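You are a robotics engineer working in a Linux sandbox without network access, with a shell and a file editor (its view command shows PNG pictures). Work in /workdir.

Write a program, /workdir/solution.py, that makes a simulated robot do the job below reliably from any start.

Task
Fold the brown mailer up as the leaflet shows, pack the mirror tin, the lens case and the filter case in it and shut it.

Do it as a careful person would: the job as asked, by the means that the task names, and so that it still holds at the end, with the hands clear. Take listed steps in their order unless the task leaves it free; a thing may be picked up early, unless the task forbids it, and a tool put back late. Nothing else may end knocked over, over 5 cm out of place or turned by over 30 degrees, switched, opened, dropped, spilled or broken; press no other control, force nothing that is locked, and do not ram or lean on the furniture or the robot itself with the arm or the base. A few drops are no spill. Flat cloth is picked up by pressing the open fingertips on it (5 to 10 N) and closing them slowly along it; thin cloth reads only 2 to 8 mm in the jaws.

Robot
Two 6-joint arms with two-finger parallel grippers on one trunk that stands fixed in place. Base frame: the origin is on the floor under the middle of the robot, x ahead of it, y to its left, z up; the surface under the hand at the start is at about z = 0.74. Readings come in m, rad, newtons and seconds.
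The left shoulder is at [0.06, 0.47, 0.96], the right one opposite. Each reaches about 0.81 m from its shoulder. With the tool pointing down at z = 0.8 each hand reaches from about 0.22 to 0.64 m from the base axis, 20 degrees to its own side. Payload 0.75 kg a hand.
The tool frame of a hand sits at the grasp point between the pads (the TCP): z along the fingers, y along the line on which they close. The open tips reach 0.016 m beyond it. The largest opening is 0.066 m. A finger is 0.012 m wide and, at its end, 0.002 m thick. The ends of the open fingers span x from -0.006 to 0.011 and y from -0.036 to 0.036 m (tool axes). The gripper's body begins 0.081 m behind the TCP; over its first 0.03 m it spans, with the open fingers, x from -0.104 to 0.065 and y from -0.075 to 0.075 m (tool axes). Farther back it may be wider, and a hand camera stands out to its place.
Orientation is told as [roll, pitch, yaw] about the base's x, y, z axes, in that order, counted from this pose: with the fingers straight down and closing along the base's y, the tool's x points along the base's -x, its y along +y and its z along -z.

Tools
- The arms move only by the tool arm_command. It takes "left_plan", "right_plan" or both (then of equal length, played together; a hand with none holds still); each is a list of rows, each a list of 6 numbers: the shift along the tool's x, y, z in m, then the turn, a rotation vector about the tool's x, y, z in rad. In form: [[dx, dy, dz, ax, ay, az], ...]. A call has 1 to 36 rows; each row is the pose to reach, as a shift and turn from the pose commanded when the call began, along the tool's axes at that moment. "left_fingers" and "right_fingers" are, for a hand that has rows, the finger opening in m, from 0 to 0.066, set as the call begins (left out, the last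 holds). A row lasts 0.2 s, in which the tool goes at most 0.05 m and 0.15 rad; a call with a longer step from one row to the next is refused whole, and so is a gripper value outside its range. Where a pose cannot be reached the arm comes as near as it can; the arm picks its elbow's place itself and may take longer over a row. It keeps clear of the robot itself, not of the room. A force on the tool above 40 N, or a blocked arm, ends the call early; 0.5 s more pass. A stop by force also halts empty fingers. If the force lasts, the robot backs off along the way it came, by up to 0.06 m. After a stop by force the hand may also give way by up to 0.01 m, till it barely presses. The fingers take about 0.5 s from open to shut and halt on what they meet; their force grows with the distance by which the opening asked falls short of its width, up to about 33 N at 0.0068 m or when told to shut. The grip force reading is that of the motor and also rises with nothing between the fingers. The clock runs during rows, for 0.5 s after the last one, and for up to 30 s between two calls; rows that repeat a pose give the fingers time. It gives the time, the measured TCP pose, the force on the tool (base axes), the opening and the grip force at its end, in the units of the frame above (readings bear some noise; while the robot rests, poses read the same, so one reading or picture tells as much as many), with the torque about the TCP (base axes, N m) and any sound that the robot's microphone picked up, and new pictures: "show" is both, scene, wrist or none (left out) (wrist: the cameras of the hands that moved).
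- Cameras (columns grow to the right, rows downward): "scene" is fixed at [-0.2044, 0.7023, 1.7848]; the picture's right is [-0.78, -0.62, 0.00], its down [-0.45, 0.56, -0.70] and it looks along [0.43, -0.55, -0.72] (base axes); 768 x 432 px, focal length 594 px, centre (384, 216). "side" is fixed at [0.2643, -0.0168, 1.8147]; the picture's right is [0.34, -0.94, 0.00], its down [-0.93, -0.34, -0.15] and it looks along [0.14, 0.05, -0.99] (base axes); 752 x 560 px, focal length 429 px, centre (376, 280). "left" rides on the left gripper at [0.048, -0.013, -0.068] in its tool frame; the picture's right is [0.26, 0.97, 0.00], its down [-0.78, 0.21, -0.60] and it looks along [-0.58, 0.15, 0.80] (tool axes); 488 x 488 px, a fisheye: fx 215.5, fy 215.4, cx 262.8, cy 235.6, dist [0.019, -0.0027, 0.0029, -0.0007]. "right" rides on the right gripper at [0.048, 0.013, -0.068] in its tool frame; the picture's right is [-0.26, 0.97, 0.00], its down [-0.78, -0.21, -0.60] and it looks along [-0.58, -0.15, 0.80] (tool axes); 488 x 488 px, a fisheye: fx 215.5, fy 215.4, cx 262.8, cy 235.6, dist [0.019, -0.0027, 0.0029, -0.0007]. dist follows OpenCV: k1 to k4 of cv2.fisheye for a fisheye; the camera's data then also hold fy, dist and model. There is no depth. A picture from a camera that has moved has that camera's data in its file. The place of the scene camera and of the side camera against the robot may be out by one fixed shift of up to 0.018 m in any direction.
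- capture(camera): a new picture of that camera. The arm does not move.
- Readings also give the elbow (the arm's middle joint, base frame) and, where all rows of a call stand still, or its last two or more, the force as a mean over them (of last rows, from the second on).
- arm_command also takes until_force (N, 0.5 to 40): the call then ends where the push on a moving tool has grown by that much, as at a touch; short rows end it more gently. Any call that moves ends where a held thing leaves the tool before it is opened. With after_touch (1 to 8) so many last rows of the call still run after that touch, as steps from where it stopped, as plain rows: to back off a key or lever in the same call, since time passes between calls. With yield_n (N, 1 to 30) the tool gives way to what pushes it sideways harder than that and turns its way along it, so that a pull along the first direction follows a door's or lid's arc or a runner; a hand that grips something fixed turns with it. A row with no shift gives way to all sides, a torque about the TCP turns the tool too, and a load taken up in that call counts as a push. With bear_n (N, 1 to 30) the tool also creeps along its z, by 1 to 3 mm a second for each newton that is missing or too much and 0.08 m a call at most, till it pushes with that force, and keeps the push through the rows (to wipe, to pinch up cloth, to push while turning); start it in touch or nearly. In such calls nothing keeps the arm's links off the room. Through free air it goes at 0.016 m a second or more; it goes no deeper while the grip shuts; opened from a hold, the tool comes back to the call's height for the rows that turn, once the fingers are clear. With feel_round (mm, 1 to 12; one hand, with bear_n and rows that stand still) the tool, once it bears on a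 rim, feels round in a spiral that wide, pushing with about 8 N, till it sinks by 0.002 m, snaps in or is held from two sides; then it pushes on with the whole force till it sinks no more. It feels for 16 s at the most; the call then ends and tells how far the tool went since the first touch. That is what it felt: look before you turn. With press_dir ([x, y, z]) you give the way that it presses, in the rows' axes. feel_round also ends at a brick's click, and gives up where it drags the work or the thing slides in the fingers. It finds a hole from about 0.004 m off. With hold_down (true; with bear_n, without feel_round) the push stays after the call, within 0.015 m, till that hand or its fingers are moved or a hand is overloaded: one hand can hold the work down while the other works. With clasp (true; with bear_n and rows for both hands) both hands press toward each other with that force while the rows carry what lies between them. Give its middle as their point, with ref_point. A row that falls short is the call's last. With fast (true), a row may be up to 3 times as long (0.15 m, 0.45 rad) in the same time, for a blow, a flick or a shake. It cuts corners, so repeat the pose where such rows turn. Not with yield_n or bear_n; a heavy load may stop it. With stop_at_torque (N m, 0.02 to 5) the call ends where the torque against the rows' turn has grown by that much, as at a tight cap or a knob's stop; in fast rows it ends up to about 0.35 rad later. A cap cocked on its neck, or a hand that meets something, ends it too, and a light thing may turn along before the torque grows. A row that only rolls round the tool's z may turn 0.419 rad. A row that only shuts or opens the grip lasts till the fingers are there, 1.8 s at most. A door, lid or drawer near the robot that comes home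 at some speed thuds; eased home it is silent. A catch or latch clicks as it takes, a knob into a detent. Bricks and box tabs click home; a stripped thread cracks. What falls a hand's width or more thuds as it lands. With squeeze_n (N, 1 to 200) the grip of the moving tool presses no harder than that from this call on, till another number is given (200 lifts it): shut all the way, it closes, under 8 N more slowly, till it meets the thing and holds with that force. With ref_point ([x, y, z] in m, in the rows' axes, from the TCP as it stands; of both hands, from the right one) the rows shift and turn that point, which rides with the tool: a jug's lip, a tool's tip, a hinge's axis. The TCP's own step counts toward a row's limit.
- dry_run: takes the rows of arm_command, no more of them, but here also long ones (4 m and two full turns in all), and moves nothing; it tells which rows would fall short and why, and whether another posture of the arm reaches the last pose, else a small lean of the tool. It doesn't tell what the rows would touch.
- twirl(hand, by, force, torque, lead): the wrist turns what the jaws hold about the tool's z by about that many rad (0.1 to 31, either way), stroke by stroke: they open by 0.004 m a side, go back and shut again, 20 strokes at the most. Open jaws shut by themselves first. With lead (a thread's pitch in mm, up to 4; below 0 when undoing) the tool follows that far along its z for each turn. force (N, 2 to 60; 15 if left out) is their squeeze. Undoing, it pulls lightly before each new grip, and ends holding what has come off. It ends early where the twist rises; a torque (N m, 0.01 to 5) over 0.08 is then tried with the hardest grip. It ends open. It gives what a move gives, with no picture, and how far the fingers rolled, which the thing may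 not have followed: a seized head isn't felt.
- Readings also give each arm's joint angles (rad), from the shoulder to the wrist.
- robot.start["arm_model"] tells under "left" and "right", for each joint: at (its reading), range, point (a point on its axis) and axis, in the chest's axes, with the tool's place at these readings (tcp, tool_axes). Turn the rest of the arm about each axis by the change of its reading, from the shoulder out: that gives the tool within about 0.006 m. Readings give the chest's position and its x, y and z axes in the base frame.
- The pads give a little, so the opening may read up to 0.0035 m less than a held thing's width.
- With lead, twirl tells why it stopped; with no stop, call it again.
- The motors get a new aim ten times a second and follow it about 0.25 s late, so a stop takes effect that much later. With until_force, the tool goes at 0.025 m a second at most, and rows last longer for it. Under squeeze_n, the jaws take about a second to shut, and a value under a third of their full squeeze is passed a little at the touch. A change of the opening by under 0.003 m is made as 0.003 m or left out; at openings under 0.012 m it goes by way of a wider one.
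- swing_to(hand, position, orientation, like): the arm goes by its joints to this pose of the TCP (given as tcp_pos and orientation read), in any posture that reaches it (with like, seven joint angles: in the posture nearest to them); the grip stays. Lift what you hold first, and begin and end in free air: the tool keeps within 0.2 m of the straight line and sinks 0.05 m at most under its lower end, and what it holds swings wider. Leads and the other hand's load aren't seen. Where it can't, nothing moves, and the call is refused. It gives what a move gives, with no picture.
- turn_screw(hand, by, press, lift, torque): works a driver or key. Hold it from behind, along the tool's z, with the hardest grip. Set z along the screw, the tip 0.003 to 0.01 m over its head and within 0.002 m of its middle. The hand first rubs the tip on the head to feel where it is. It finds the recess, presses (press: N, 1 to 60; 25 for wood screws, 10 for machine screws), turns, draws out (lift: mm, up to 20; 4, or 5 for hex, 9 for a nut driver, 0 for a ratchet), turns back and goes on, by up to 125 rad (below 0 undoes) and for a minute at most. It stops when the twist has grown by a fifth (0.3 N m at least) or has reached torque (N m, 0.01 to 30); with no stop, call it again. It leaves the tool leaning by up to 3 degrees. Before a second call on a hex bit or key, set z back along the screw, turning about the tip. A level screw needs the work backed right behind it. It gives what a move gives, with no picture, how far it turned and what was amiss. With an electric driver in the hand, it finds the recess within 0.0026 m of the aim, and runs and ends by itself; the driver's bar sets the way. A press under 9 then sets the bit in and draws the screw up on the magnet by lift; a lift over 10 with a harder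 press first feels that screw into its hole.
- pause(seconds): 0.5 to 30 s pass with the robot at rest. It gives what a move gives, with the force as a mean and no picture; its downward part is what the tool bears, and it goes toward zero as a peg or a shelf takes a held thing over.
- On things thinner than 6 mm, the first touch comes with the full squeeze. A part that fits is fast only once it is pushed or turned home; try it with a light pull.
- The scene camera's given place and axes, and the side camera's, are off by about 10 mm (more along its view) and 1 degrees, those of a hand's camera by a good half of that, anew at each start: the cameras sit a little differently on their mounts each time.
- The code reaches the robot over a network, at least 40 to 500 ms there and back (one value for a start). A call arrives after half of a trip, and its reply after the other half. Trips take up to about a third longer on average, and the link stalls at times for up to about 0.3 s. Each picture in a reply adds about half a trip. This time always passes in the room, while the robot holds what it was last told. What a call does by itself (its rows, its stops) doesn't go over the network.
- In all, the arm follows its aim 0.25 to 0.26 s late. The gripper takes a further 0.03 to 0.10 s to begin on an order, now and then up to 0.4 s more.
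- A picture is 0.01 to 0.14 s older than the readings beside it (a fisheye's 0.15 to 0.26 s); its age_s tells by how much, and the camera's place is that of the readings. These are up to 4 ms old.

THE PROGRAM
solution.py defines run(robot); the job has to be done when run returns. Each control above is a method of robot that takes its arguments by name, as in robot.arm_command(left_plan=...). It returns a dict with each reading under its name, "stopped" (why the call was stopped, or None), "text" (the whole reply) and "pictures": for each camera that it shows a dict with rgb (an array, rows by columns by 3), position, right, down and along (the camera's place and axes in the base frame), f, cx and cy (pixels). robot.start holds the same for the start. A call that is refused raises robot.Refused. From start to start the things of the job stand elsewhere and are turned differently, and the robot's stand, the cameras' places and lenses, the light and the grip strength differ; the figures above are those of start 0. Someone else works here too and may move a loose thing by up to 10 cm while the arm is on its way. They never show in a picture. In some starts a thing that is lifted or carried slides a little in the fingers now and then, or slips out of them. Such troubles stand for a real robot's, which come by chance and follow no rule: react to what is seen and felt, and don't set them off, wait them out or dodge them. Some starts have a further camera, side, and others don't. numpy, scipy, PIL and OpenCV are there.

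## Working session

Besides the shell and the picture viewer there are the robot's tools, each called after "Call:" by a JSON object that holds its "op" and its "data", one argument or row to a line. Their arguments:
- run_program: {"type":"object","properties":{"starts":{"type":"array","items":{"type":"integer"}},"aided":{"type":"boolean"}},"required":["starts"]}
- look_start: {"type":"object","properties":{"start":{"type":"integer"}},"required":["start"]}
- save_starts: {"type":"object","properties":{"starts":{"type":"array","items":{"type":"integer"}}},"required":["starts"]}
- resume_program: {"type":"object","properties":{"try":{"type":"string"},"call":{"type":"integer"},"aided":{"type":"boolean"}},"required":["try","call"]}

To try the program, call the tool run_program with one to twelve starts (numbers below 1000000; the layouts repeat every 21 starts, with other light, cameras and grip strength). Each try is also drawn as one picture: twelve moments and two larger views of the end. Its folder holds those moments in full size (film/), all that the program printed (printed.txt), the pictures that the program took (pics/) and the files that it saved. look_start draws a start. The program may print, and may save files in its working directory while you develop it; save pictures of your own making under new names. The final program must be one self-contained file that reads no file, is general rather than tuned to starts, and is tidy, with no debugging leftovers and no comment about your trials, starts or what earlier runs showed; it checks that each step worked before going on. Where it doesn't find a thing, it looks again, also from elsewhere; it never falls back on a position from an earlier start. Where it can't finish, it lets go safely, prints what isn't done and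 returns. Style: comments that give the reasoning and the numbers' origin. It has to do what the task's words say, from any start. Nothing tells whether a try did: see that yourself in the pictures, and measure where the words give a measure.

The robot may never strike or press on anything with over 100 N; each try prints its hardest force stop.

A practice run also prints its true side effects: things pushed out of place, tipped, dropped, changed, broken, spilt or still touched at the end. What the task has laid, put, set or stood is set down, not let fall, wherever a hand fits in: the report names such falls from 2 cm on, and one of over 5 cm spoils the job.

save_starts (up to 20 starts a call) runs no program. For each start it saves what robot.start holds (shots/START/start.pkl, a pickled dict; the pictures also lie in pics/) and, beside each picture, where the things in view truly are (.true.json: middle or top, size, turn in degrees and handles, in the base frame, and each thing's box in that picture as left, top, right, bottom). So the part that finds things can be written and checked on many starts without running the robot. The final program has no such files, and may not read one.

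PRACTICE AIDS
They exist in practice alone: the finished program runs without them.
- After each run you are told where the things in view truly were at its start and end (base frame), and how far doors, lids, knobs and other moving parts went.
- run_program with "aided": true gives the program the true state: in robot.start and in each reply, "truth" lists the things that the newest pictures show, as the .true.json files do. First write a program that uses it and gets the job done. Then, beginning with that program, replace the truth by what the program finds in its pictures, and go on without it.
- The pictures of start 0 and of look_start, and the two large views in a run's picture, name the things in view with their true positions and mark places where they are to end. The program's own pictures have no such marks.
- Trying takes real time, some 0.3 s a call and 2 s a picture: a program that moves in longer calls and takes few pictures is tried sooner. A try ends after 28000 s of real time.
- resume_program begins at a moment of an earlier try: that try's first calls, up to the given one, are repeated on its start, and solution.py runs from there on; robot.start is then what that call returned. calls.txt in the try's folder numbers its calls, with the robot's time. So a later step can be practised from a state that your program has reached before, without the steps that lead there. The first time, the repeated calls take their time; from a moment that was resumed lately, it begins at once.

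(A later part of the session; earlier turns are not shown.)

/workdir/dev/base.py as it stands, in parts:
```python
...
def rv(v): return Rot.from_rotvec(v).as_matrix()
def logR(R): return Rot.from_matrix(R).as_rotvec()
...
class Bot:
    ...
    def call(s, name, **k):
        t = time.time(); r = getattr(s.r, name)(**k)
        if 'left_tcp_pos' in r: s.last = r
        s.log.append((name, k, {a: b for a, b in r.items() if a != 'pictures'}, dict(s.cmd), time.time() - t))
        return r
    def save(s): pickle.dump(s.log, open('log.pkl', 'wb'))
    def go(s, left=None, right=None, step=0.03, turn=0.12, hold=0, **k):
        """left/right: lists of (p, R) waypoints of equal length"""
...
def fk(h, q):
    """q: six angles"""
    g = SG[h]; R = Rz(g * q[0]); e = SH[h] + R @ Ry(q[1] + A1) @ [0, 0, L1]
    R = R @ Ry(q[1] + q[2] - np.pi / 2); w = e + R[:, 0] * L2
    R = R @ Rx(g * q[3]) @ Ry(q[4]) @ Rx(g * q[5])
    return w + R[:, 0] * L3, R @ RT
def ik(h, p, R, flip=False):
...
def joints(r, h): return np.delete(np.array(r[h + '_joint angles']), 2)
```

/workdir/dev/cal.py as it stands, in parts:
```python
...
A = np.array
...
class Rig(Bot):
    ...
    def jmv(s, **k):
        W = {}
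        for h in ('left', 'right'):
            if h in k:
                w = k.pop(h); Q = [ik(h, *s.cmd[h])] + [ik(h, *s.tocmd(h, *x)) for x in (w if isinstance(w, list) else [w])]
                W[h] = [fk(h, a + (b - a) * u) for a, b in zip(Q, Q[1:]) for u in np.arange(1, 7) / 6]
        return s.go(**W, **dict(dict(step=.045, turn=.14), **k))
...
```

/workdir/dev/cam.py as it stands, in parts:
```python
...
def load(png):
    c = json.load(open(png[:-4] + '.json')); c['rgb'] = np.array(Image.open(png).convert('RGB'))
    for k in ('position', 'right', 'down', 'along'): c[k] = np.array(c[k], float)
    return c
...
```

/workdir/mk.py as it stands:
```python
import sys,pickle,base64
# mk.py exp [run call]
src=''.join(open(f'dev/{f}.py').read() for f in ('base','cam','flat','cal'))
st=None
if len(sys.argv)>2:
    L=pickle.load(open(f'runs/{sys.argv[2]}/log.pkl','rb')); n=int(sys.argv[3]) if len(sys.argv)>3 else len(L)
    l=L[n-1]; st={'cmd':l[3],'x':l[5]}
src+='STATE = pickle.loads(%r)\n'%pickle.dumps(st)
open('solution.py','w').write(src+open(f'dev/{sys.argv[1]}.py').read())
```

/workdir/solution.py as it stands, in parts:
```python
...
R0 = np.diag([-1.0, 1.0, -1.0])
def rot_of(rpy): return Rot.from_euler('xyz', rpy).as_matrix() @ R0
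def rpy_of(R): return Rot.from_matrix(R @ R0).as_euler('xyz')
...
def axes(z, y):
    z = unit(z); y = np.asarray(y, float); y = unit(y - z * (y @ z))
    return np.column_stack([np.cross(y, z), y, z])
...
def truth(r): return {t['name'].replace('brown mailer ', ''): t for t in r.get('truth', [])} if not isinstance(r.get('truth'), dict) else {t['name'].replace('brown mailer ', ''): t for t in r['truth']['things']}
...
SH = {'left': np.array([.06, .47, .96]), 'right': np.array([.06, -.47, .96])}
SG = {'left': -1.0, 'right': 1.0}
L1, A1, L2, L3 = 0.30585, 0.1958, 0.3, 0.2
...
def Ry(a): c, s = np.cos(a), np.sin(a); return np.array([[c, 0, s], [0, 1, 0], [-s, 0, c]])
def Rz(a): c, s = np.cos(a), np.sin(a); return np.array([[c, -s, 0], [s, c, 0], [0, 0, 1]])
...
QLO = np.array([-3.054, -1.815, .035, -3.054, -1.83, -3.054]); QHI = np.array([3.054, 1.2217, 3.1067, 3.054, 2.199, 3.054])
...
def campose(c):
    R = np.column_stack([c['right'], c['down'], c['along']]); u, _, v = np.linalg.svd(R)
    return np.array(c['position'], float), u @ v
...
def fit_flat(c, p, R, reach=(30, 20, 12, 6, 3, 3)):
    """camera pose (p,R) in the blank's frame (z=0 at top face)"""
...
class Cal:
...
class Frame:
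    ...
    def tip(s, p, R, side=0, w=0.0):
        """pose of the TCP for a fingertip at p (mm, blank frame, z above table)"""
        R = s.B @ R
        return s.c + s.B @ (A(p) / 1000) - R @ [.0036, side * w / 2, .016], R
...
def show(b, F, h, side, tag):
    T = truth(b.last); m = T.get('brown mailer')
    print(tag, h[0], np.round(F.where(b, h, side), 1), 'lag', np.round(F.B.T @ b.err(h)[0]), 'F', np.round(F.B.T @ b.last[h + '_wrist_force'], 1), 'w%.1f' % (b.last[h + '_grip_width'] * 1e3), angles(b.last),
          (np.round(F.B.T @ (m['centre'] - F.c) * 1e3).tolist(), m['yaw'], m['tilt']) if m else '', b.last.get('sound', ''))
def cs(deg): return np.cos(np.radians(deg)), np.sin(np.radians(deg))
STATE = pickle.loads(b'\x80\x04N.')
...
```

```bash
cd /workdir; cat > t8.py <<'E'
exec(open('dev/base.py').read())
for run in ('003_start2','003_start5','006_start9'):
  L=pickle.load(open(f'runs/{run}/log.pkl','rb'))
  for h in ('left','right'):
    out=[[[],[]] for j in range(6)]; prev=None
    for i,l in enumerate(L):
        r=l[2]
        if 'time_s' not in r: continue
        if 'short' in r['text'] and h+'_plan' in l[1]: break
        if h+'_plan' not in l[1]: continue
        if run[2]=='6' and 14<=i<=31: prev=l[3][h]; continue
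        if prev is not None:
            rows=np.array(l[1][h+'_plan']); P=[prev]+[(prev[0]+prev[1]@x[:3],prev[1]@rv(x[3:])) for x in rows]
            Q=np.array([ik(h,*x) for x in P]); 
            while len(Q)>2 and np.abs(Q[-1]-Q[-2]).max()<1e-6: Q=Q[:-1]
            d=Q[-1]-Q[max(0,len(Q)-3)]; e=joints(r,h)-Q[-1]
            for j in range(6):
                if abs(d[j])>.03: out[j][int(d[j]>0)].append(np.degrees(e[j]))
        prev=l[3][h]
    print(run,h)
    for j in range(6): print('  j',j,'neg',np.round(out[j][0],1),'pos',np.round(out[j][1],1))
E
python3 t8.py
```

```text
003_start2 left
  j 0 neg [0.] pos [-0.1]
  j 1 neg [1.7] pos [-0.1 -0.4]
  j 2 neg [0.2 0.2] pos [-0.2]
  j 3 neg [-0.] pos [-0.3]
  j 4 neg [0.1] pos [-0.3 -0.1]
  j 5 neg [0.2] pos [-0.2]
003_start2 right
  j 0 neg [0.4 0.1] pos [ 0.1 -0.1 -0.1]
  j 1 neg [1.3] pos [-1.5 -0.9 -0.7 -0.8]
  j 2 neg [1.8 0.9 0.4 0.3] pos [-0.2]
  j 3 neg [-0.   0.1] pos [-0.1]
  j 4 neg [] pos [-0.4 -0.1  0.1]
  j 5 neg [ 0.1  0.5 -0.2] pos [-0.1 -0.3 -0.4 -0.1]
003_start5 left
  j 0 neg [] pos [-0.]
  j 1 neg [] pos [-0.4 -0.5]
  j 2 neg [0.4 0.3] pos []
  j 3 neg [-0.6] pos []
  j 4 neg [] pos [-0.2 -0.3]
  j 5 neg [-0.1] pos [0.2]
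003_start5 right
  j 0 neg [0.1 0. ] pos [-0.1 -0.1 -0.2]
  j 1 neg [1.8] pos [-0.1 -0.8 -0.9]
  j 2 neg [-0.6  0.5  0.4  1.3] pos [-0.3 -0.1]
  j 3 neg [0.3 0.1] pos [0.1]
  j 4 neg [0.4] pos [ 0.6 -0.3 -0.1 -0.8]
  j 5 neg [-0.1  0.1] pos [ 0.1 -0.7 -0.4 -0.4]
006_start9 left
  j 0 neg [0.3 0.5] pos [-0.4 -0.3  0.1]
  j 1 neg [0.7] pos [-0.4 -0.7]
  j 2 neg [0.5 0.7] pos [-0.4  0. ]
  j 3 neg [-0.7 -1.1] pos [-0.7 -0.4 -1.6]
  j 4 neg [ 0.3 -0.2  0.1] pos [-0.6]
  j 5 neg [0.5 0.8 1.1] pos [-0.   0.1  0.8]
006_start9 right
  j 0 neg [0.3 0.2 0.1] pos [-0.2 -0.2 -0.2 -0.2 -0.1 -0.1]
  j 1 neg [0.8 1.6] pos [-0.7 -1.1 -0.8 -1.  -0.9]
  j 2 neg [0.1 0.1 0.6 0.8 0.5 0.4 0.7 0.5] pos [-0.2  0.  -0.4]
  j 3 neg [ 0.3  0.4  0.  -0.2 -0.4  0.5  0.3 -0.5] pos [-0.   0.3  0.3  0.2]
  j 4 neg [0.8 0.1 0.4] pos [-0.9]
  j 5 neg [ 0.2 -0.1 -0.3 -0.2] pos [-0.4 -0.2 -0.5  0.1  0.1  0.6 -0.3 -0.2  0.6]
```

```bash
cd /workdir; cat > dev/e5.py <<'E'
def run(robot):
    b = Rig(robot)
    for q0 in (A([.7, .65, 1.4, .4, .9, -1.0]), A([.4, .1, 2.0, .3, 1.0, .5])):
        q0 = q0 - [0, .3, 0, 0, 0, 0]
        b.jmv(left=fk('left', q0), right=fk('right', q0), hold=2)
        for d in (1, 2, 3, 4, 3.5, 3, 2.5, 2, 1.5, 1, .5, 0, -2, -4, -3.5, -3, -2.5, -2, -1.5, -1, -.5, 0, 4, 0, 4, 0):
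            q = q0 + np.radians(d) * A([.5, 1, -1, 1, 1, 1])
            b.go(left=fk('left', q), right=fk('right', q), step=.045)
            if len(b.log) % 5 == 0: b.call('pause', seconds=.5)
    b.save()
E
python3 mk.py e5
```

```text
(no output)
```

Call:
{"op": "run_program", "data": {
  "starts": [9,3]
}}

```text
start 9: the program ran to its end; ended at 67 s after 67 calls; force stops 0; side effects: none; picture: runs/007_start9/film.png
truly, at the start (base frame, m): brown mailer middle [0.367, 0.065, 0.741], turned -97.0 degrees; mirror tin middle [0.365, 0.356, 0.748], turned 42.0 degrees; brown mailer inside top [0.371, 0.064, 0.743], turned -97.0 degrees; lens case middle [0.554, 0.258, 0.748], turned -77.0 degrees; filter case middle [0.257, -0.204, 0.748], turned 59.0 degrees; brown mailer right wall top middle [0.349, -0.089, 0.741], turned to -0.0 degrees (shut 90.0, open 0.0); brown mailer right outer wall middle [0.352, -0.057, 0.741], turned to -0.0 degrees (shut 90.0, open 0.0); brown mailer right inner wall middle [0.345, -0.12, 0.741], turned to -0.0 degrees (shut 90.0, open 0.0); brown mailer right front ear middle [0.275, -0.037, 0.741], turned to -0.0 degrees (shut 90.0, open 0.0); brown mailer right back ear middle [0.432, -0.056, 0.741], turned to 0.0 degrees (shut 90.0, open 0.0); brown mailer right lid wing middle [0.513, -0.056, 0.741], turned to 0.0 degrees (shut 90.0, open 0.0); brown mailer front wall middle [0.287, 0.074, 0.741], turned to 0.0 degrees (shut 90.0, open 0.0); brown mailer back wall middle [0.447, 0.055, 0.741], turned to -0.0 degrees (shut 90.0, open 0.0); brown mailer left inner wall middle [0.389, 0.25, 0.741], turned to -0.0 degrees (shut 90.0, open 0.0); brown mailer left wall top middle [0.385, 0.219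, 0.741], turned to -0.0 degrees (shut 90.0, open 0.0); brown mailer lid middle [0.525, 0.046, 0.741], turned to -0.0 degrees (shut 90.0, open 0.0)
truly, at the end (base frame, m): brown mailer middle [0.367, 0.065, 0.741], turned -97.0 degrees; mirror tin middle [0.365, 0.356, 0.748], turned 42.0 degrees; brown mailer inside top [0.371, 0.064, 0.743], turned -97.0 degrees; lens case middle [0.554, 0.258, 0.748], turned -77.0 degrees; filter case middle [0.257, -0.204, 0.748], turned 59.0 degrees; brown mailer left inner wall middle [0.389, 0.25, 0.741], turned to -0.0 degrees (shut 90.0, open 0.0); brown mailer left wall top middle [0.385, 0.219, 0.741], turned to -0.0 degrees (shut 90.0, open 0.0); brown mailer left outer wall middle [0.381, 0.186, 0.741], turned to -0.0 degrees (shut 90.0, open 0.0); brown mailer left front ear middle [0.302, 0.186, 0.741], turned to -0.0 degrees (shut 90.0, open 0.0); brown mailer left back ear middle [0.459, 0.167, 0.741], turned to 0.0 degrees (shut 90.0, open 0.0); brown mailer right inner wall middle [0.345, -0.12, 0.741], turned to -0.0 degrees (shut 90.0, open 0.0); brown mailer right wall top middle [0.349, -0.089, 0.741], turned to -0.0 degrees (shut 90.0, open 0.0); lens tissue pack middle [0.355, -0.523, 0.771], turned -90.0 degrees; acetone dropper middle [0.265, -0.502, 0.785], turned -90.0 degrees; brown mailer left lid wing middle [0.538, 0.148, 0.741], turned to 0.0 degrees (shut 90.0, open 0.0); brown mailer front wall middle [0.287, 0.074, 0.741], turned to 0.0 degrees (shut 90.0, open 0.0)
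truly, parts that move: brown mailer right wall top turns from 90 (shut) to 0 (open) degrees: -0 at the start, -0 to -0 on the way, -0 at the end; brown mailer right outer wall turns from 90 (shut) to 0 (open) degrees: -0 at the start, -0 to -0 on the way, -0 at the end; brown mailer right inner wall turns from 90 (shut) to 0 (open) degrees: -0 at the start, -0 to -0 on the way, -0 at the end; brown mailer right front ear turns from 90 (shut) to 0 (open) degrees: -0 at the start, -0 to -0 on the way, -0 at the end; brown mailer right back ear turns from 90 (shut) to 0 (open) degrees: 0 at the start, 0 to 0 on the way, 0 at the end; brown mailer right lid wing turns from 90 (shut) to 0 (open) degrees: 0 at the start, 0 to 0 on the way, 0 at the end; brown mailer front wall turns from 90 (shut) to 0 (open) degrees: 0 at the start, 0 to 0 on the way, 0 at the end; brown mailer back wall turns from 90 (shut) to 0 (open) degrees: -0 at the start, -0 to -0 on the way, -0 at the end

start 3: the program ran to its end; ended at 83 s after 67 calls; force stops 0; side effects: none; picture: runs/007_start3/film.png
truly, at the start (base frame, m): brown mailer middle [0.482, 0.209, 0.741], turned 110.0 degrees; mirror tin middle [0.28, 0.343, 0.748], turned -66.0 degrees; brown mailer inside top [0.478, 0.208, 0.743], turned 110.0 degrees; lens case middle [0.316, 0.469, 0.748], turned -122.0 degrees; filter case middle [0.332, -0.181, 0.748], turned 97.0 degrees; brown mailer tuck flap middle [0.261, 0.13, 0.741], turned to -0.0 degrees (shut 90.0, open 0.0); brown mailer left lid wing middle [0.366, 0.058, 0.741], turned to 0.0 degrees (shut 90.0, open 0.0); brown mailer lid middle [0.332, 0.155, 0.741], turned to -0.0 degrees (shut 90.0, open 0.0); brown mailer left back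 ear middle [0.446, 0.076, 0.741], turned to 0.0 degrees (shut 90.0, open 0.0); brown mailer back wall middle [0.406, 0.182, 0.741], turned to -0.0 degrees (shut 90.0, open 0.0); brown mailer right lid wing middle [0.297, 0.252, 0.741], turned to 0.0 degrees (shut 90.0, open 0.0); brown mailer left outer wall middle [0.523, 0.094, 0.741], turned to -0.0 degrees (shut 90.0, open 0.0); brown mailer right back ear middle [0.369, 0.288, 0.741], turned to 0.0 degrees (shut 90.0, open 0.0); brown mailer left wall top middle [0.534, 0.063, 0.741], turned to -0.0 degrees (shut 90.0, open 0.0); brown mailer left inner wall middle [0.545, 0.034, 0.741], turned to -0.0 degrees (shut 90.0, open 0.0); brown mailer right inner wall middle [0.419, 0.384, 0.741], turned to -0.0 degrees (shut 90.0, open 0.0)
truly, at the end (base frame, m): brown mailer middle [0.482, 0.209, 0.741], turned 110.0 degrees; mirror tin middle [0.28, 0.343, 0.748], turned -66.0 degrees; brown mailer inside top [0.478, 0.208, 0.743], turned 110.0 degrees; lens case middle [0.316, 0.469, 0.748], turned -122.0 degrees; filter case middle [0.332, -0.181, 0.748], turned 97.0 degrees; brown mailer right back ear middle [0.369, 0.288, 0.741], turned to 0.0 degrees (shut 90.0, open 0.0); brown mailer right outer wall middle [0.44, 0.324, 0.741], turned to -0.0 degrees (shut 90.0, open 0.0); brown mailer right lid wing middle [0.297, 0.252, 0.741], turned to 0.0 degrees (shut 90.0, open 0.0); brown mailer right wall top middle [0.429, 0.355, 0.741], turned to -0.0 degrees (shut 90.0, open 0.0); brown mailer back wall middle [0.406, 0.182, 0.741], turned to -0.0 degrees (shut 90.0, open 0.0); brown mailer right inner wall middle [0.419, 0.384, 0.741], turned to -0.0 degrees (shut 90.0, open 0.0); brown mailer lid middle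 [0.332, 0.155, 0.741], turned to -0.0 degrees (shut 90.0, open 0.0); brown mailer right front ear middle [0.518, 0.342, 0.741], turned to -0.0 degrees (shut 90.0, open 0.0); brown mailer front wall middle [0.557, 0.236, 0.741], turned to 0.0 degrees (shut 90.0, open 0.0); brown mailer tuck flap middle [0.261, 0.13, 0.741], turned to -0.0 degrees (shut 90.0, open 0.0); brown mailer left back ear middle [0.446, 0.076, 0.741], turned to 0.0 degrees (shut 90.0, open 0.0)
truly, parts that move: brown mailer tuck flap turns from 90 (shut) to 0 (open) degrees: -0 at the start, -0 to -0 on the way, -0 at the end; brown mailer left lid wing turns from 90 (shut) to 0 (open) degrees: 0 at the start, 0 to 0 on the way, 0 at the end; brown mailer lid turns from 90 (shut) to 0 (open) degrees: -0 at the start, -0 to -0 on the way, -0 at the end; brown mailer left back ear turns from 90 (shut) to 0 (open) degrees: 0 at the start, 0 to 0 on the way, 0 at the end; brown mailer back wall turns from 90 (shut) to 0 (open) degrees: -0 at the start, -0 to -0 on the way, -0 at the end; brown mailer right lid wing turns from 90 (shut) to 0 (open) degrees: 0 at the start, 0 to 0 on the way, 0 at the end; brown mailer left outer wall turns from 90 (shut) to 0 (open) degrees: -0 at the start, -0 to -0 on the way, -0 at the end; brown mailer right back ear turns from 90 (shut) to 0 (open) degrees: 0 at the start, 0 to 0 on the way, 0 at the end
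```

```bash
cd /workdir; python3 -c "import matplotlib; print(matplotlib.__version__)"; cat > t8.py <<'E'
exec(open('dev/base.py').read())
import cv2
from PIL import Image
im=np.full((4*220,1400,3),255,np.uint8); row=0
col=[(0,0,0),(255,0,0),(0,160,0),(0,0,255),(255,0,255),(0,200,200)]
for run in ('007_start9','007_start3'):
  L=pickle.load(open(f'runs/{run}/log.pkl','rb'))
  for h in ('left','right'):
    E=np.degrees([joints(l[2],h)-ik(h,*l[3][h]) for l in L]); C=np.degrees([ik(h,*l[3][h]) for l in L]); d=np.sign(np.r_[0,np.diff(C[:,1])].round(3))
    y0=row*220+110
    for g in (-1,0,1): cv2.line(im,(0,y0-g*50),(1400,y0-g*50),(200,200,200))
    for j in range(6): cv2.polylines(im,[np.c_[np.arange(len(E))*20+10,y0-E[:,j]*50].astype(np.int32)],False,col[j],1,cv2.LINE_AA)
    for i,x in enumerate(d): cv2.putText(im,'0+-'[int(x)],(i*20+5,y0+100),0,.4,(0,0,0))
    row+=1
Image.fromarray(im).save('v/a.png')
E
python3 t8.py
```

```text
Traceback (most recent call last):
  File "<string>", line 1, in <module>
    import matplotlib; print(matplotlib.__version__)
    ^^^^^^^^^^^^^^^^^
ModuleNotFoundError: No module named 'matplotlib'
```

View /workdir/v/a.png

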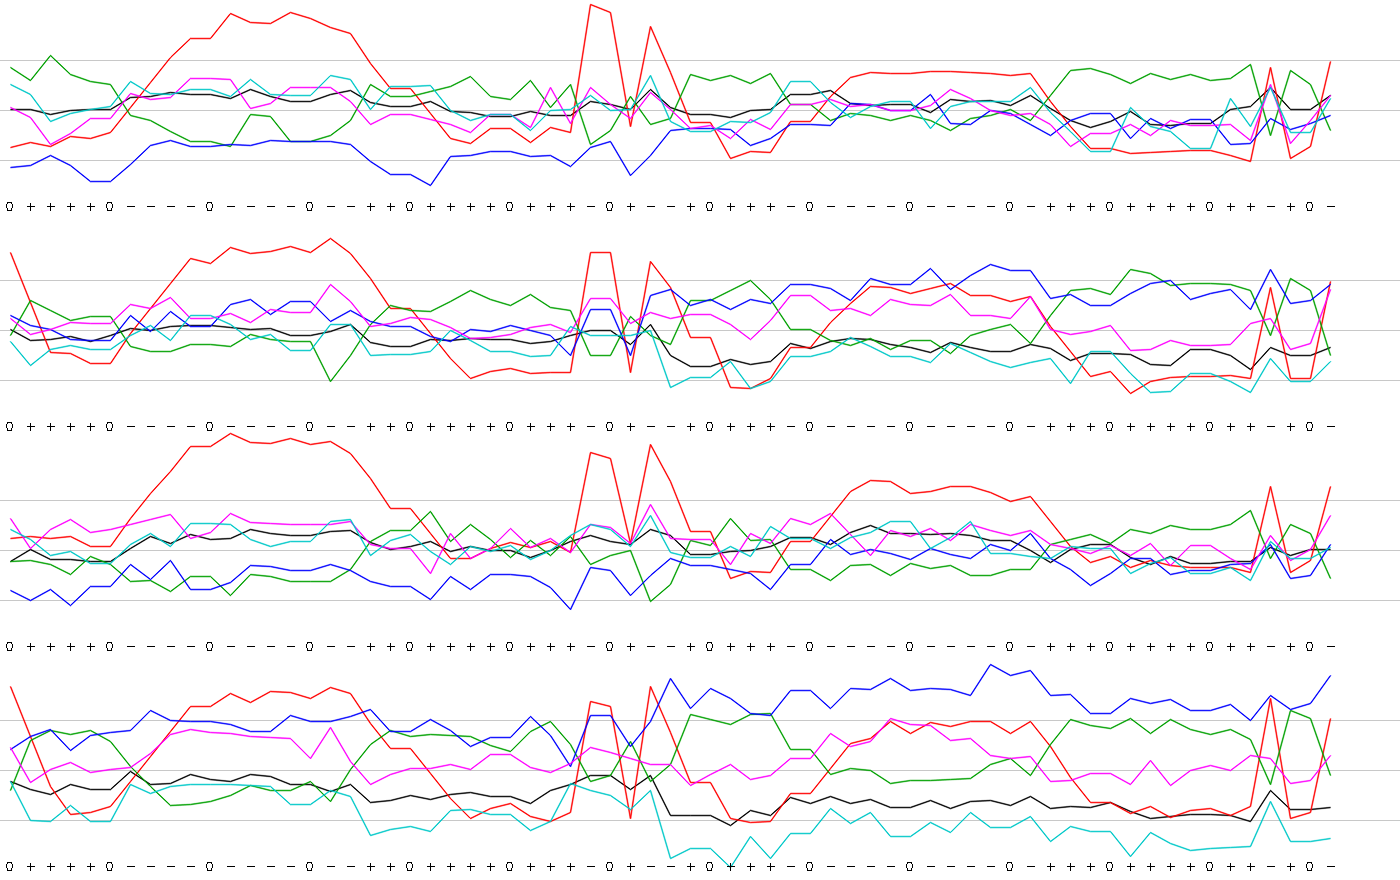

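```bash
cd /workdir; cat >> dev/base.py <<'E'
def jac(h, q):
    p, R = fk(h, q); J = np.zeros((6, 6))
    for j in range(6):
        p2, R2 = fk(h, q + np.eye(6)[j] * 1e-6); J[:, j] = np.r_[p2 - p, logR(R2 @ R.T)] / 1e-6
    return J
E
cat > t9.py <<'E'
exec(open('dev/base.py').read())
for run,a,b in (('007_start9',0,33),('007_start3',0,33),('007_start3',34,67),('006_start9',13,40)):
  L=[l for l in pickle.load(open(f'runs/{run}/log.pkl','rb'))[a:b] if 'time_s' in l[2]]
  for h in ('left','right'):
    E=np.array([joints(l[2],h)-ik(h,*l[3][h]) for l in L]); T=np.array([jac(h,joints(l[2],h)).T@np.r_[l[2][h+'_wrist_force'],l[2][h+'_torque']] for l in L])
    fit=[np.polyfit(E[:,j],T[:,j],1) for j in range(6)]
    print(run,h,'k',np.round([f[0] for f in fit]),'bias',np.round([np.degrees(-f[1]/f[0]) for f in fit],1),'res',np.round([np.std(T[:,j]-np.polyval(fit[j],E[:,j])) for j in range(6)],2),'tau range',np.round(np.ptp(T,axis=0)/2,2))
E
python3 t9.py
```

```text
007_start9 left k [ -97.   -7.  146.   25. -115.    4.] bias [ 0.1  2.  -0.  -0.9  0.1  0.3] res [0.28 0.38 0.68 0.12 0.61 0.03] tau range [0.75 0.78 2.13 0.34 1.22 0.06]
007_start9 right k [ -99.  -10.  181.   28. -164.    5.] bias [-0.1  1.5  0.1  0.1  0.2 -0.1] res [0.37 0.4  0.9  0.13 0.76 0.03] tau range [0.89 0.89 2.31 0.34 1.38 0.08]
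007_start3 left k [-67.  -5. 124.  26. -93.   4.] bias [ 0.1  3.7 -0.3 -0.6  0.4  0.1] res [0.3  0.4  1.03 0.13 0.74 0.03] tau range [0.84 1.1  1.8  0.33 1.18 0.07]
007_start3 right k [ -59.  -13.  159.   23. -127.    4.] bias [-0.4  1.4  0.1  0.9  0.2 -0.6] res [0.36 0.37 0.7  0.18 0.76 0.03] tau range [0.76 1.06 2.16 0.35 1.36 0.07]
007_start3 left k [-28.  -6. 141.  26. -74.   4.] bias [-0.   1.8 -0.1 -0.1  0.2  0. ] res [0.25 0.21 0.56 0.14 0.47 0.03] tau range [0.51 0.5  1.51 0.31 0.79 0.08]
007_start3 right k [-64. -14. 156.  30. -87.   4.] bias [-0.8  0.7  0.4  1.5  0.2 -1.2] res [0.21 0.25 0.61 0.12 0.52 0.03] tau range [0.5  0.56 1.95 0.29 1.01 0.07]
006_start9 left k [107. 288. 150.  -3. 100.   1.] bias [-0.2 -0.4  0.   0.3 -0.3 -1.1] res [0.38 0.84 0.36 0.07 0.19 0.03] tau range [0.79 2.71 0.87 0.13 0.41 0.05]
006_start9 right k [144.  47. 125.  18. 187.  -1.] bias [-0.1 -0.3 -0.2  0.7  0.3 -0.6] res [0.45 0.48 1.07 0.21 0.36 0.06] tau range [1.82 2.22 2.82 0.63 1.07 0.1 ]
```

```bash
cd /workdir; cat > t9.py <<'E'
exec(open('dev/base.py').read())
for mode in (0,1,2,3):
 for run,a,b in (('007_start9',0,33),('007_start3',34,67),('006_start9',13,40)):
  L=[l for l in pickle.load(open(f'runs/{run}/log.pkl','rb'))[a:b] if 'time_s' in l[2]]
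  for h in ('right',):
    X=[];Y=[]
    for l in L:
        q=joints(l[2],h); e=q-ik(h,*l[3][h]); J=jac(h,q)
        M=[np.linalg.pinv(J[:3].T),np.linalg.inv(J.T)[:3],(np.linalg.inv(J@J.T+.01*np.eye(6))@J)[:3],(np.linalg.inv(J@J.T+np.diag([0,0,0,1,1,1.]))@J)[:3]][mode]
        X.append(np.c_[M*e,np.eye(3)]); Y.append(l[2][h+'_wrist_force'])
    X=np.vstack(X);Y=np.concatenate(Y); k=np.linalg.lstsq(X,Y,rcond=None)[0]
    print(mode,run,h,np.round(k[:6]),'res %.2f of %.2f'%(np.std(Y-X@k),np.std(Y)))
E
python3 t9.py
```

```text
0 007_start9 right [-245.   47.  331.  328.  268.    0.] res 1.57 of 3.57
0 007_start3 right [-81.  19. 243.  14.  60.   0.] res 1.04 of 2.62
0 006_start9 right [ 192.   51.  143.  230. -213.   -0.] res 1.57 of 4.62
1 007_start9 right [-243.   66.   33. -171.   -5.   89.] res 1.02 of 3.57
1 007_start3 right [-14.  42.  76. -17.  -5.   4.] res 0.89 of 2.62
1 006_start9 right [178.  33. 111. -29.  51.  28.] res 2.31 of 4.62
2 007_start9 right [-327.   86.   60. -281.   25.  126.] res 1.17 of 3.57
2 007_start3 right [-30.  48. 100. -34.  -6.   9.] res 0.89 of 2.62
2 006_start9 right [201.  31. 188. -43.  18.  35.] res 2.25 of 4.62
3 007_start9 right [-300.   65.  179.  534.  240.  309.] res 1.36 of 3.57
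3 007_start3 right [-50.  31. 155.  35.  31.   9.] res 0.98 of 2.62
3 006_start9 right [ 113.   56.  147.  188. -673.  124.] res 1.73 of 4.62
```

```bash
cd /workdir
cat > dev/ctl.py <<'E'
HANDS = ('left', 'right')
class Arm:
    def __init__(s, h):
        s.h = h; s.x = np.zeros(12); s.cmd = None; s.goal = None; s.side = np.zeros(6); s.bias = np.zeros(6); s.obs = []
    def slack(s, q):
        """(middle, half width) of the lag of each joint"""
        r = np.linalg.norm((fk(s.h, q)[0] - SH[s.h])[:2] * .5 + (fk(s.h, q)[0] - L3 * fk(s.h, q)[1][:, 2] - SH[s.h])[:2] * .5)
        return s.bias + np.radians([0, 1.5 * (r - .3), .2, 0, 0, 0]), np.radians([.17, .25 + 2.0 * r, .52, .25, .28, .28])
    add = Cal.add
class Rig:
    def __init__(s, robot, state=None):
        s.r = robot; s.last = robot.start; s.log = []; s.arm = {h: Arm(h) for h in HANDS}; s.extra = {}
        if state:
            for h in HANDS: s.arm[h].__dict__.update(state[h])
            s.extra = state['extra']
    def state(s):
        return pickle.loads(pickle.dumps(dict({h: s.arm[h].__dict__ for h in HANDS}, extra=s.extra)))
    def call(s, name, **k):
        r = getattr(s.r, name)(**k)
        if 'left_tcp_pos' in r: s.last = r
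        s.log.append([name, k, {a: b for a, b in r.items() if a != 'pictures'}, {h: s.arm[h].cmd for h in HANDS}, 0, s.state()])
        return r
    def save(s): pickle.dump(s.log, open('log.pkl', 'wb'))
    def q(s, h): return joints(s.last, h)
    def pose(s, h): return np.array(s.last[h + '_tcp_pos']), rot_of(s.last[h + '_orientation'])
    def true(s, h): return fk(h, s.q(h) + s.arm[h].x[:6])
    def err(s, h):
        p, R = s.true(h); g = s.arm[h].goal; return (p - g[0]) * 1000, np.degrees(logR(R @ g[1].T))
    def swing(s, h, p, R):
        a = s.arm[h]; a.cmd = (A(p, float), R); a.goal = fk(h, ik(h, *a.cmd) + a.x[:6])
        return s.call('swing_to', hand=h, position=[float(v) for v in p], orientation=[float(v) for v in rpy_of(R)])
    def path(s, h, w, joint, step, turn):
        a = s.arm[h]; prev = a.goal; out = []
        for p, R in w:
            p = A(p, float)
            if joint:
                q0, q1 = ik(h, *prev), ik(h, p, R); f = lambda u, q0=q0, q1=q1: fk(h, q0 + (q1 - q0) * u)
            else:
                f = lambda u, prev=prev, p=p, d=logR(prev[1].T @ R): (prev[0] + (p - prev[0]) * u, prev[1] @ rv(d * u))
            S = [f(u) for u in np.linspace(0, 1, 5)]
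            n = max(sum(np.linalg.norm(b[0] - c[0]) for b, c in zip(S, S[1:])) / step, sum(np.linalg.norm(logR(b[1].T @ c[1])) for b, c in zip(S, S[1:])) / turn)
            out.append((f, max(1, int(np.ceil(n - 1e-6))))); prev = (p, R)
        return out
    def mv(s, left=None, right=None, step=.02, turn=.12, joint=False, hold=0, free=False, **k):
        W = {h: w if isinstance(w, list) else [w] for h, w in zip(HANDS, (left, right)) if w is not None}
        legs = {h: s.path(h, W[h], joint, step, turn) for h in W}; U = {}
        counts = np.max([[n for f, n in legs[h]] for h in W], 0)
        for h in W:
            a = s.arm[h]; q = s.q(h); u = ik(h, *a.cmd); mid, half = a.slack(q); side = np.clip((u + mid - q) / half, -1, 1); U[h] = [u]
            for (f, _), n in zip(legs[h], counts):
                for i in range(1, n + 1):
                    q1 = ik(h, *f(i / n))
                    if q1 is None: raise ValueError('out of reach %s %s' % (h, f(i / n)[0]))
                    q1 = q1 - a.x[:6]; side = np.clip(side + (q1 - q) / np.radians(.06), -1, 1); q = q1
                    mid, half = a.slack(q); U[h].append(q - mid + half * side)
            Q = A(U[h])
            if Q[:, 4].min() < .12 or np.any(Q.max(0) > QHI) or np.any(Q.min(0) < QLO): print('RISKY', h, np.round(Q.min(0), 2), np.round(Q.max(0), 2))
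            a.goal = (A(W[h][-1][0], float), W[h][-1][1]); a.side = side
        P = {h: [] for h in W}
        for i in range(sum(counts)):
            m = 1
            for h in W:
                (p0, Ra), (p1, Rb) = fk(h, U[h][i]), fk(h, U[h][i + 1])
                m = max(m, int(np.ceil(np.linalg.norm(p1 - p0) / .047)), int(np.ceil(np.linalg.norm(logR(Ra.T @ Rb)) / .142)))
            for h in W: P[h] += [fk(h, U[h][i] + (U[h][i + 1] - U[h][i]) * j / m) for j in range(1, m + 1)]
        for h in W: P[h] += [P[h][-1]] * hold
        N = len(P[h])
        for i in range(0, N, 36):
            kk = dict(k)
            if i + 36 < N: kk.pop('show', None)
            for h in W:
                p0, Rc = s.arm[h].cmd
                kk[h + '_plan'] = [[float(x) for x in np.r_[Rc.T @ (p - p0), logR(Rc.T @ R)]] for p, R in P[h][i:i + 36]]
                s.arm[h].cmd = P[h][i:i + 36][-1]
            r = s.call('arm_command', **kk)
            odd = [x for x in r['text'].split('\n') if 'short' in x or 'reach' in x]
            if odd or r['stopped']: s.save(); raise RuntimeError('%d %s %s' % (len(s.log), odd, r['stopped']))
        if free:
            for h in W:
                a = s.arm[h]; e = s.q(h) + a.x[:6] - ik(h, *a.goal); a.bias += .35 * np.clip(e, -.01, .01) * (abs(a.side) > .99)
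            s.log[-1][5] = s.state()
        return r
    def calibrate(s, c0, yaw):
        park = {'left': (A([.3, .38, 1.0]), R0), 'right': (A([.3, -.38, 1.0]), R0)}
        for h in HANDS: s.swing(h, *park[h])
        B = Rz(yaw); c0 = A([c0[0], c0[1], .743])
        for h in ('right', 'left'):
            for az, tilt, roll, d in ((1.0, .2, -1.2, .13), (1.7, .7, -1.2, .13), (1.7, .7, 0, .13), (1.2, .25, 0, .13), (.2, .4, .8, .13)):
                az *= SG[h]; R = Rz(az) @ Ry(-tilt) @ Rz(roll * SG[h]) @ R0
                p = c0 + [.02, 0, 0] - R[:, 2] * d + R[:, 0] * .02; p[1] += -SG[h] * .04 - c0[1]
                r = s.mv(**{h: (p, R)}, hold=1, show='wrist', joint=True, step=.04, free=True); print(np.round(s.err(h)[0], 1), np.round(np.degrees(s.q(h) + s.arm[h].x[:6] - ik(h, *s.arm[h].goal)), 1))
                c = r['pictures'][h]; p, R = campose(c)
                p1, R1, I = fit_flat(c, B.T @ (p - c0), B.T @ R)
                s.arm[h].add(h, joints(r, h), p, R, c0 + B @ p1, B @ R1); s.arm[h].goal = s.true(h)
            s.mv(**{h: park[h]}, joint=True, step=.04, free=True); print(h, np.round(np.degrees(s.arm[h].x[:6]), 1), np.round(s.arm[h].x[6:9] * 1e3, 1), np.round(np.degrees(s.arm[h].bias), 1))
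def box_frame(b):
    T = truth(b.last); m = T['brown mailer']; c = A(m['centre']); yaw = np.radians(m['yaw'])
    return Frame(c, yaw)
def chisel(out, e, k=1):
    """open hand whose lower finger (side -k) points inward (against out, deg in the blank frame) at elevation e"""
    o = np.r_[cs(out), 0]; c, s = cs(e)
    return axes(-o * c - [0, 0, s], k * (-o * s + [0, 0, c]))
E
cat > mk.py <<'E'
import sys,pickle,base64
# mk.py exp [run call]
src=''.join(open(f'dev/{f}.py').read() for f in ('base','cam','flat','cal','ctl'))
st=None
if len(sys.argv)>2:
    L=pickle.load(open(f'runs/{sys.argv[2]}/log.pkl','rb')); n=int(sys.argv[3]) if len(sys.argv)>3 else len(L)
    st=L[n-1][5]
src+='STATE = pickle.loads(%r)\n'%pickle.dumps(st)
open('solution.py','w').write(src+open(f'dev/{sys.argv[1]}.py').read())
E
cat > dev/e6.py <<'E'
def run(robot):
    b = Rig(robot, STATE); F = Frame([.367, .065], np.radians(-97))
    if not STATE: b.calibrate([.367, .065], np.radians(-97)); print('CAL', len(b.log))
    RL = axes([.5, .1, -.86], [0, 1, 0]); RR = chisel(0, 70); T = lambda x, z, y=25: F.tip([x, y, z], RR, -1, .066)
    b.mv(left=[F.tip([-30, 0, 100], RL), F.tip([-30, 0, 20], RL)], right=[T(224, 100), T(224, 20)], left_fingers=0., joint=True, step=.04, free=True)
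    b.call('capture', camera='side')
    b.mv(left=F.tip([-32, -2, -1], RL), step=.005); show(b, F, 'left', 0, 'hold')
    b.mv(right=T(224, -1), step=.005); show(b, F, 'right', -1, 'down')
    F = box_frame(b)
    b.mv(right=T(210, -1), step=.005); show(b, F, 'right', -1, 'in'); print('AT', len(b.log))
    for th in (5, 10, 20, 30, 45, 60, 75, 90):
        c, s = cs(th); b.mv(right=T(155 + 54 * c, 1 + 54 * s), step=.005); show(b, F, 'right', -1, 'arc%d' % th)
    b.call('capture', camera='right')
    for x, z in ((185, 45), (230, 30)):
        b.mv(right=T(x, z)); show(b, F, 'right', -1, 'go%d,%d' % (x, z))
    b.call('pause', seconds=3); show(b, F, 'right', -1, 'wait')
    b.call('capture', camera='right')
    b.save()
E
python3 mk.py e6
```

```text
(no output)
```

Call:
{"op": "run_program", "data": {
  "starts": [9],
  "aided": true
}}

```text
start 9: the program ran to its end; ended at 58 s after 32 calls; force stops 0; side effects: optics mailer is still touched; picture: runs/008_start9/film.png
truly, at the start (base frame, m): brown mailer middle [0.367, 0.065, 0.741], turned -97.0 degrees; mirror tin middle [0.365, 0.356, 0.748], turned 42.0 degrees; brown mailer inside top [0.371, 0.064, 0.743], turned -97.0 degrees; lens case middle [0.554, 0.258, 0.748], turned -77.0 degrees; filter case middle [0.257, -0.204, 0.748], turned 59.0 degrees; brown mailer right wall top middle [0.349, -0.089, 0.741], turned to -0.0 degrees (shut 90.0, open 0.0); brown mailer right outer wall middle [0.352, -0.057, 0.741], turned to -0.0 degrees (shut 90.0, open 0.0); brown mailer right inner wall middle [0.345, -0.12, 0.741], turned to -0.0 degrees (shut 90.0, open 0.0); brown mailer right front ear middle [0.275, -0.037, 0.741], turned to -0.0 degrees (shut 90.0, open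 0.0); brown mailer right back ear middle [0.432, -0.056, 0.741], turned to 0.0 degrees (shut 90.0, open 0.0); brown mailer right lid wing middle [0.513, -0.056, 0.741], turned to 0.0 degrees (shut 90.0, open 0.0); brown mailer front wall middle [0.287, 0.074, 0.741], turned to 0.0 degrees (shut 90.0, open 0.0); brown mailer back wall middle [0.447, 0.055, 0.741], turned to -0.0 degrees (shut 90.0, open 0.0); brown mailer left inner wall middle [0.389, 0.25, 0.741], turned to -0.0 degrees (shut 90.0, open 0.0); brown mailer left wall top middle [0.385, 0.219, 0.741], turned to -0.0 degrees (shut 90.0, open 0.0); brown mailer lid middle [0.525, 0.046, 0.741], turned to -0.0 degrees (shut 90.0, open 0.0)
truly, at the end (base frame, m): brown mailer middle [0.37, 0.065, 0.741], turned -96.0 degrees; mirror tin middle [0.365, 0.356, 0.748], turned 42.0 degrees; brown mailer inside top [0.374, 0.064, 0.743], turned -96.0 degrees; lens case middle [0.554, 0.258, 0.748], turned -77.0 degrees; filter case middle [0.257, -0.204, 0.748], turned 59.0 degrees; brown mailer right inner wall middle [0.35, -0.114, 0.76], turned to 39.7 degrees (shut 90.0, open 0.0); brown mailer right wall top middle [0.353, -0.089, 0.742], turned to 1.8 degrees (shut 90.0, open 0.0); brown mailer left outer wall middle [0.383, 0.186, 0.742], turned to 0.1 degrees (shut 90.0, open 0.0); brown mailer front wall middle [0.29, 0.073, 0.742], turned to 0.1 degrees (shut 90.0, open 0.0); brown mailer back wall middle [0.45, 0.056, 0.742], turned to 0.0 degrees (shut 90.0, open 0.0); brown mailer right outer wall middle [0.357, -0.057, 0.741], turned to 0.0 degrees (shut 90.0, open 0.0); brown mailer left front ear middle [0.303, 0.185, 0.742], turned to 0.0 degrees (shut 90.0, open 0.0); brown mailer left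 back ear middle [0.461, 0.168, 0.742], turned to 0.0 degrees (shut 90.0, open 0.0); brown mailer left wall top middle [0.386, 0.218, 0.742], turned to -0.0 degrees (shut 90.0, open 0.0); brown mailer right back ear middle [0.436, -0.056, 0.742], turned to 0.0 degrees (shut 90.0, open 0.0); brown mailer left inner wall middle [0.39, 0.25, 0.742], turned to -0.0 degrees (shut 90.0, open 0.0)
truly, parts that move: brown mailer right wall top turns from 90 (shut) to 0 (open) degrees: -0 at the start, -0 to 15.2 on the way, 1.8 at the end; brown mailer right outer wall turns from 90 (shut) to 0 (open) degrees: -0 at the start, -0.1 to 3.1 on the way, 0 at the end; brown mailer right inner wall turns from 90 (shut) to 0 (open) degrees: -0 at the start, -0 to 82 on the way, 39.7 at the end; brown mailer right front ear turns from 90 (shut) to 0 (open) degrees: -0 at the start, -0 to -0 on the way, 0 at the end; brown mailer right back ear turns from 90 (shut) to 0 (open) degrees: 0 at the start, 0 to 0 on the way, 0 at the end; brown mailer right lid wing turns from 90 (shut) to 0 (open) degrees: 0 at the start, 0 to 0 on the way, 0 at the end; brown mailer front wall turns from 90 (shut) to 0 (open) degrees: 0 at the start, 0 to 0.1 on the way, 0.1 at the end; brown mailer back wall turns from 90 (shut) to 0 (open) degrees: -0 at the start, -0 to -0 on the way, 0 at the end
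[ -0.4   0.6 -10.7] [ 0.1  1.7 -0.8  0.1  0.5 -0. ]
[ -1.9  -3.2 -10.1] [-0.1  1.   0.3 -0.1 -0.5  0. ]
[-1.7 -2.  -6.4] [-0.   0.7  0.1 -0.5 -0.1  0. ]
[-2.5 -2.9 -4.8] [-0.   0.2  0.7  0.2 -0.2 -0.3]
[-1.5 -0.9 -4.5] [ 0.1  0.4  0.3  0.  -0.3  0.2]
right [-0.9  0.4 -0.3  1.3  1.6 -3.4] [-4.8 -6.5  9.4] [ 0.2  0.9  0.3 -0.1 -0.2  0. ]
[-1.8  3.5 -9. ] [-0.1  0.9  0.2  0.2  0.4 -0.2]
[-1.3  2.5 -7.8] [-0.1  0.9  0.  -0.5 -0.1  0.2]
[-0.3  0.1 -5.6] [ 0.1  0.9 -0.4 -0.5  0.1  0.1]
[-1.   1.3 -3.6] [-0.1  0.3  0.2  0.4 -0.  -0.5]
[-2.7  1.3 -3. ] [0.1 0.1 0.3 0.3 0.  0.1]
left [-0.4  0.6 -0.9  0.1  2.5 -0.7] [-1.6  7.9 -1. ] [-0.1  0.9  0.1 -0.  -0.1 -0.3]
CAL 14
hold l [-29.8  -1.7   4.3] lag [2. 0. 5.] F [-1.1 -1.3 11.4] w0.0  ([1.0, 1.0, 1.0], -97.0, 0) 
down r [223.8  25.4  -1.1] lag [-0.  0. -0.] F [ 4.8 -3.8  4.5] w66.0  ([1.0, 1.0, 1.0], -97.0, 0) 
in r [214.3  27.3  -1.5] lag [ 4.  3. -1.] F [12.6 -6.4  8.9] w66.0  ([0.0, 0.0, 1.0], -97.0, 0) 
AT 19
arc5 r [214.   28.6   2.6] lag [ 5.  4. -3.] F [ 5.3  0.2 -5.1] w66.0 row=2 ([-0.0, 1.0, 1.0], -97.0, 0) 
arc10 r [213.3  29.1   5.5] lag [ 5.  5. -5.] F [ 1.8  4.2 -3.6] w66.0 riw=1 row=2 rwt=1 ([-0.0, 1.0, 1.0], -97.0, 0) 
arc20 r [212.8  27.9  14.7] lag [ 7.  3. -5.] F [ 7.  -0.1 -3.3] w66.0 riw=4 row=3 rwt=5 ([-0.0, 1.0, 1.0], -97.0, 0) 
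arc30 r [208.4  28.1  24.2] lag [ 6.  3. -4.] F [ 8.  -1.1 -0.7] w66.0 riw=12 rwt=12 ([-0.0, 1.0, 1.0], -96.0, 0) 
arc45 r [198.6  29.4  38.8] lag [ 5.  5. -1.] F [ 5.2  0.7 -0.7] w66.0 riw=27 rwt=15 ([-0.0, 1.0, 1.0], -96.0, 0) 
arc60 r [184.5  29.3  50. ] lag [2. 4. 2.] F [ 8.9 -3.5  4.1] w66.0 riw=47 rwt=14 ([-1.0, 2.0, 1.0], -96.0, 0) 
arc75 r [170.8  29.   55. ] lag [2. 4. 2.] F [ 6.8 -2.5  5.6] w66.0 riw=66 rwt=10 ([-1.0, 2.0, 1.0], -96.0, 0) 
arc90 r [155.5  29.   57.2] lag [1. 4. 2.] F [ 5.2 -2.9  4.3] w66.0 riw=82 rwt=10 ([-1.0, 2.0, 1.0], -96.0, 0) 
go185,45 r [185.1  29.7  48.2] lag [0. 5. 3.] F [-0.8  3.2  2.8] w66.0 riw=59 rwt=2 ([-1.0, 2.0, 1.0], -96.0, 0) 
go230,30 r [229.4  26.3  29.2] lag [-1.  1. -1.] F [-4.1  3.4 -2.7] w66.0 riw=40 rwt=2 ([-1.0, 2.0, 1.0], -96.0, 0) 
wait r [230.4  26.8  29.4] lag [ 0.  2. -1.] F [-3.1  2.8 -2.4] w66.0 riw=40 rwt=2 ([-1.0, 2.0, 1.0], -96.0, 0)
```

```bash
cd /workdir
cat > dev/e7.py <<'E'
def run(robot):
    b = Rig(robot, STATE); F = box_frame(b); b.call('capture', camera='side')
    RR = chisel(0, 70); T = lambda x, z, y=25: F.tip([x, y, z], RR, -1, .066)
    arc = lambda th, r=42: T(158 + r * cs(th)[0] + 2 * cs(th)[1], 1.5 + r * cs(th)[1] - 2 * cs(th)[0])
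    b.mv(right=[T(225, 10), arc(15)])
    for top, wait in ((60, 0), (90, 0), (90, 20), (120, 0), (150, 0), (175, 0), (175, 20)):
        b.mv(right=[arc(t) for t in np.linspace(25, top, 8)]); show(b, F, 'right', -1, 'top%d' % top)
        if wait: b.call('pause', seconds=wait)
        b.mv(right=[arc(t) for t in np.linspace(top, 25, 8)]); show(b, F, 'right', -1, '  back')
    b.call('pause', seconds=30); show(b, F, 'right', -1, 'wait')
    b.call('capture', camera='right')
    b.save()
E
python3 mk.py e7 008_start9 32
```

```text
(no output)
```

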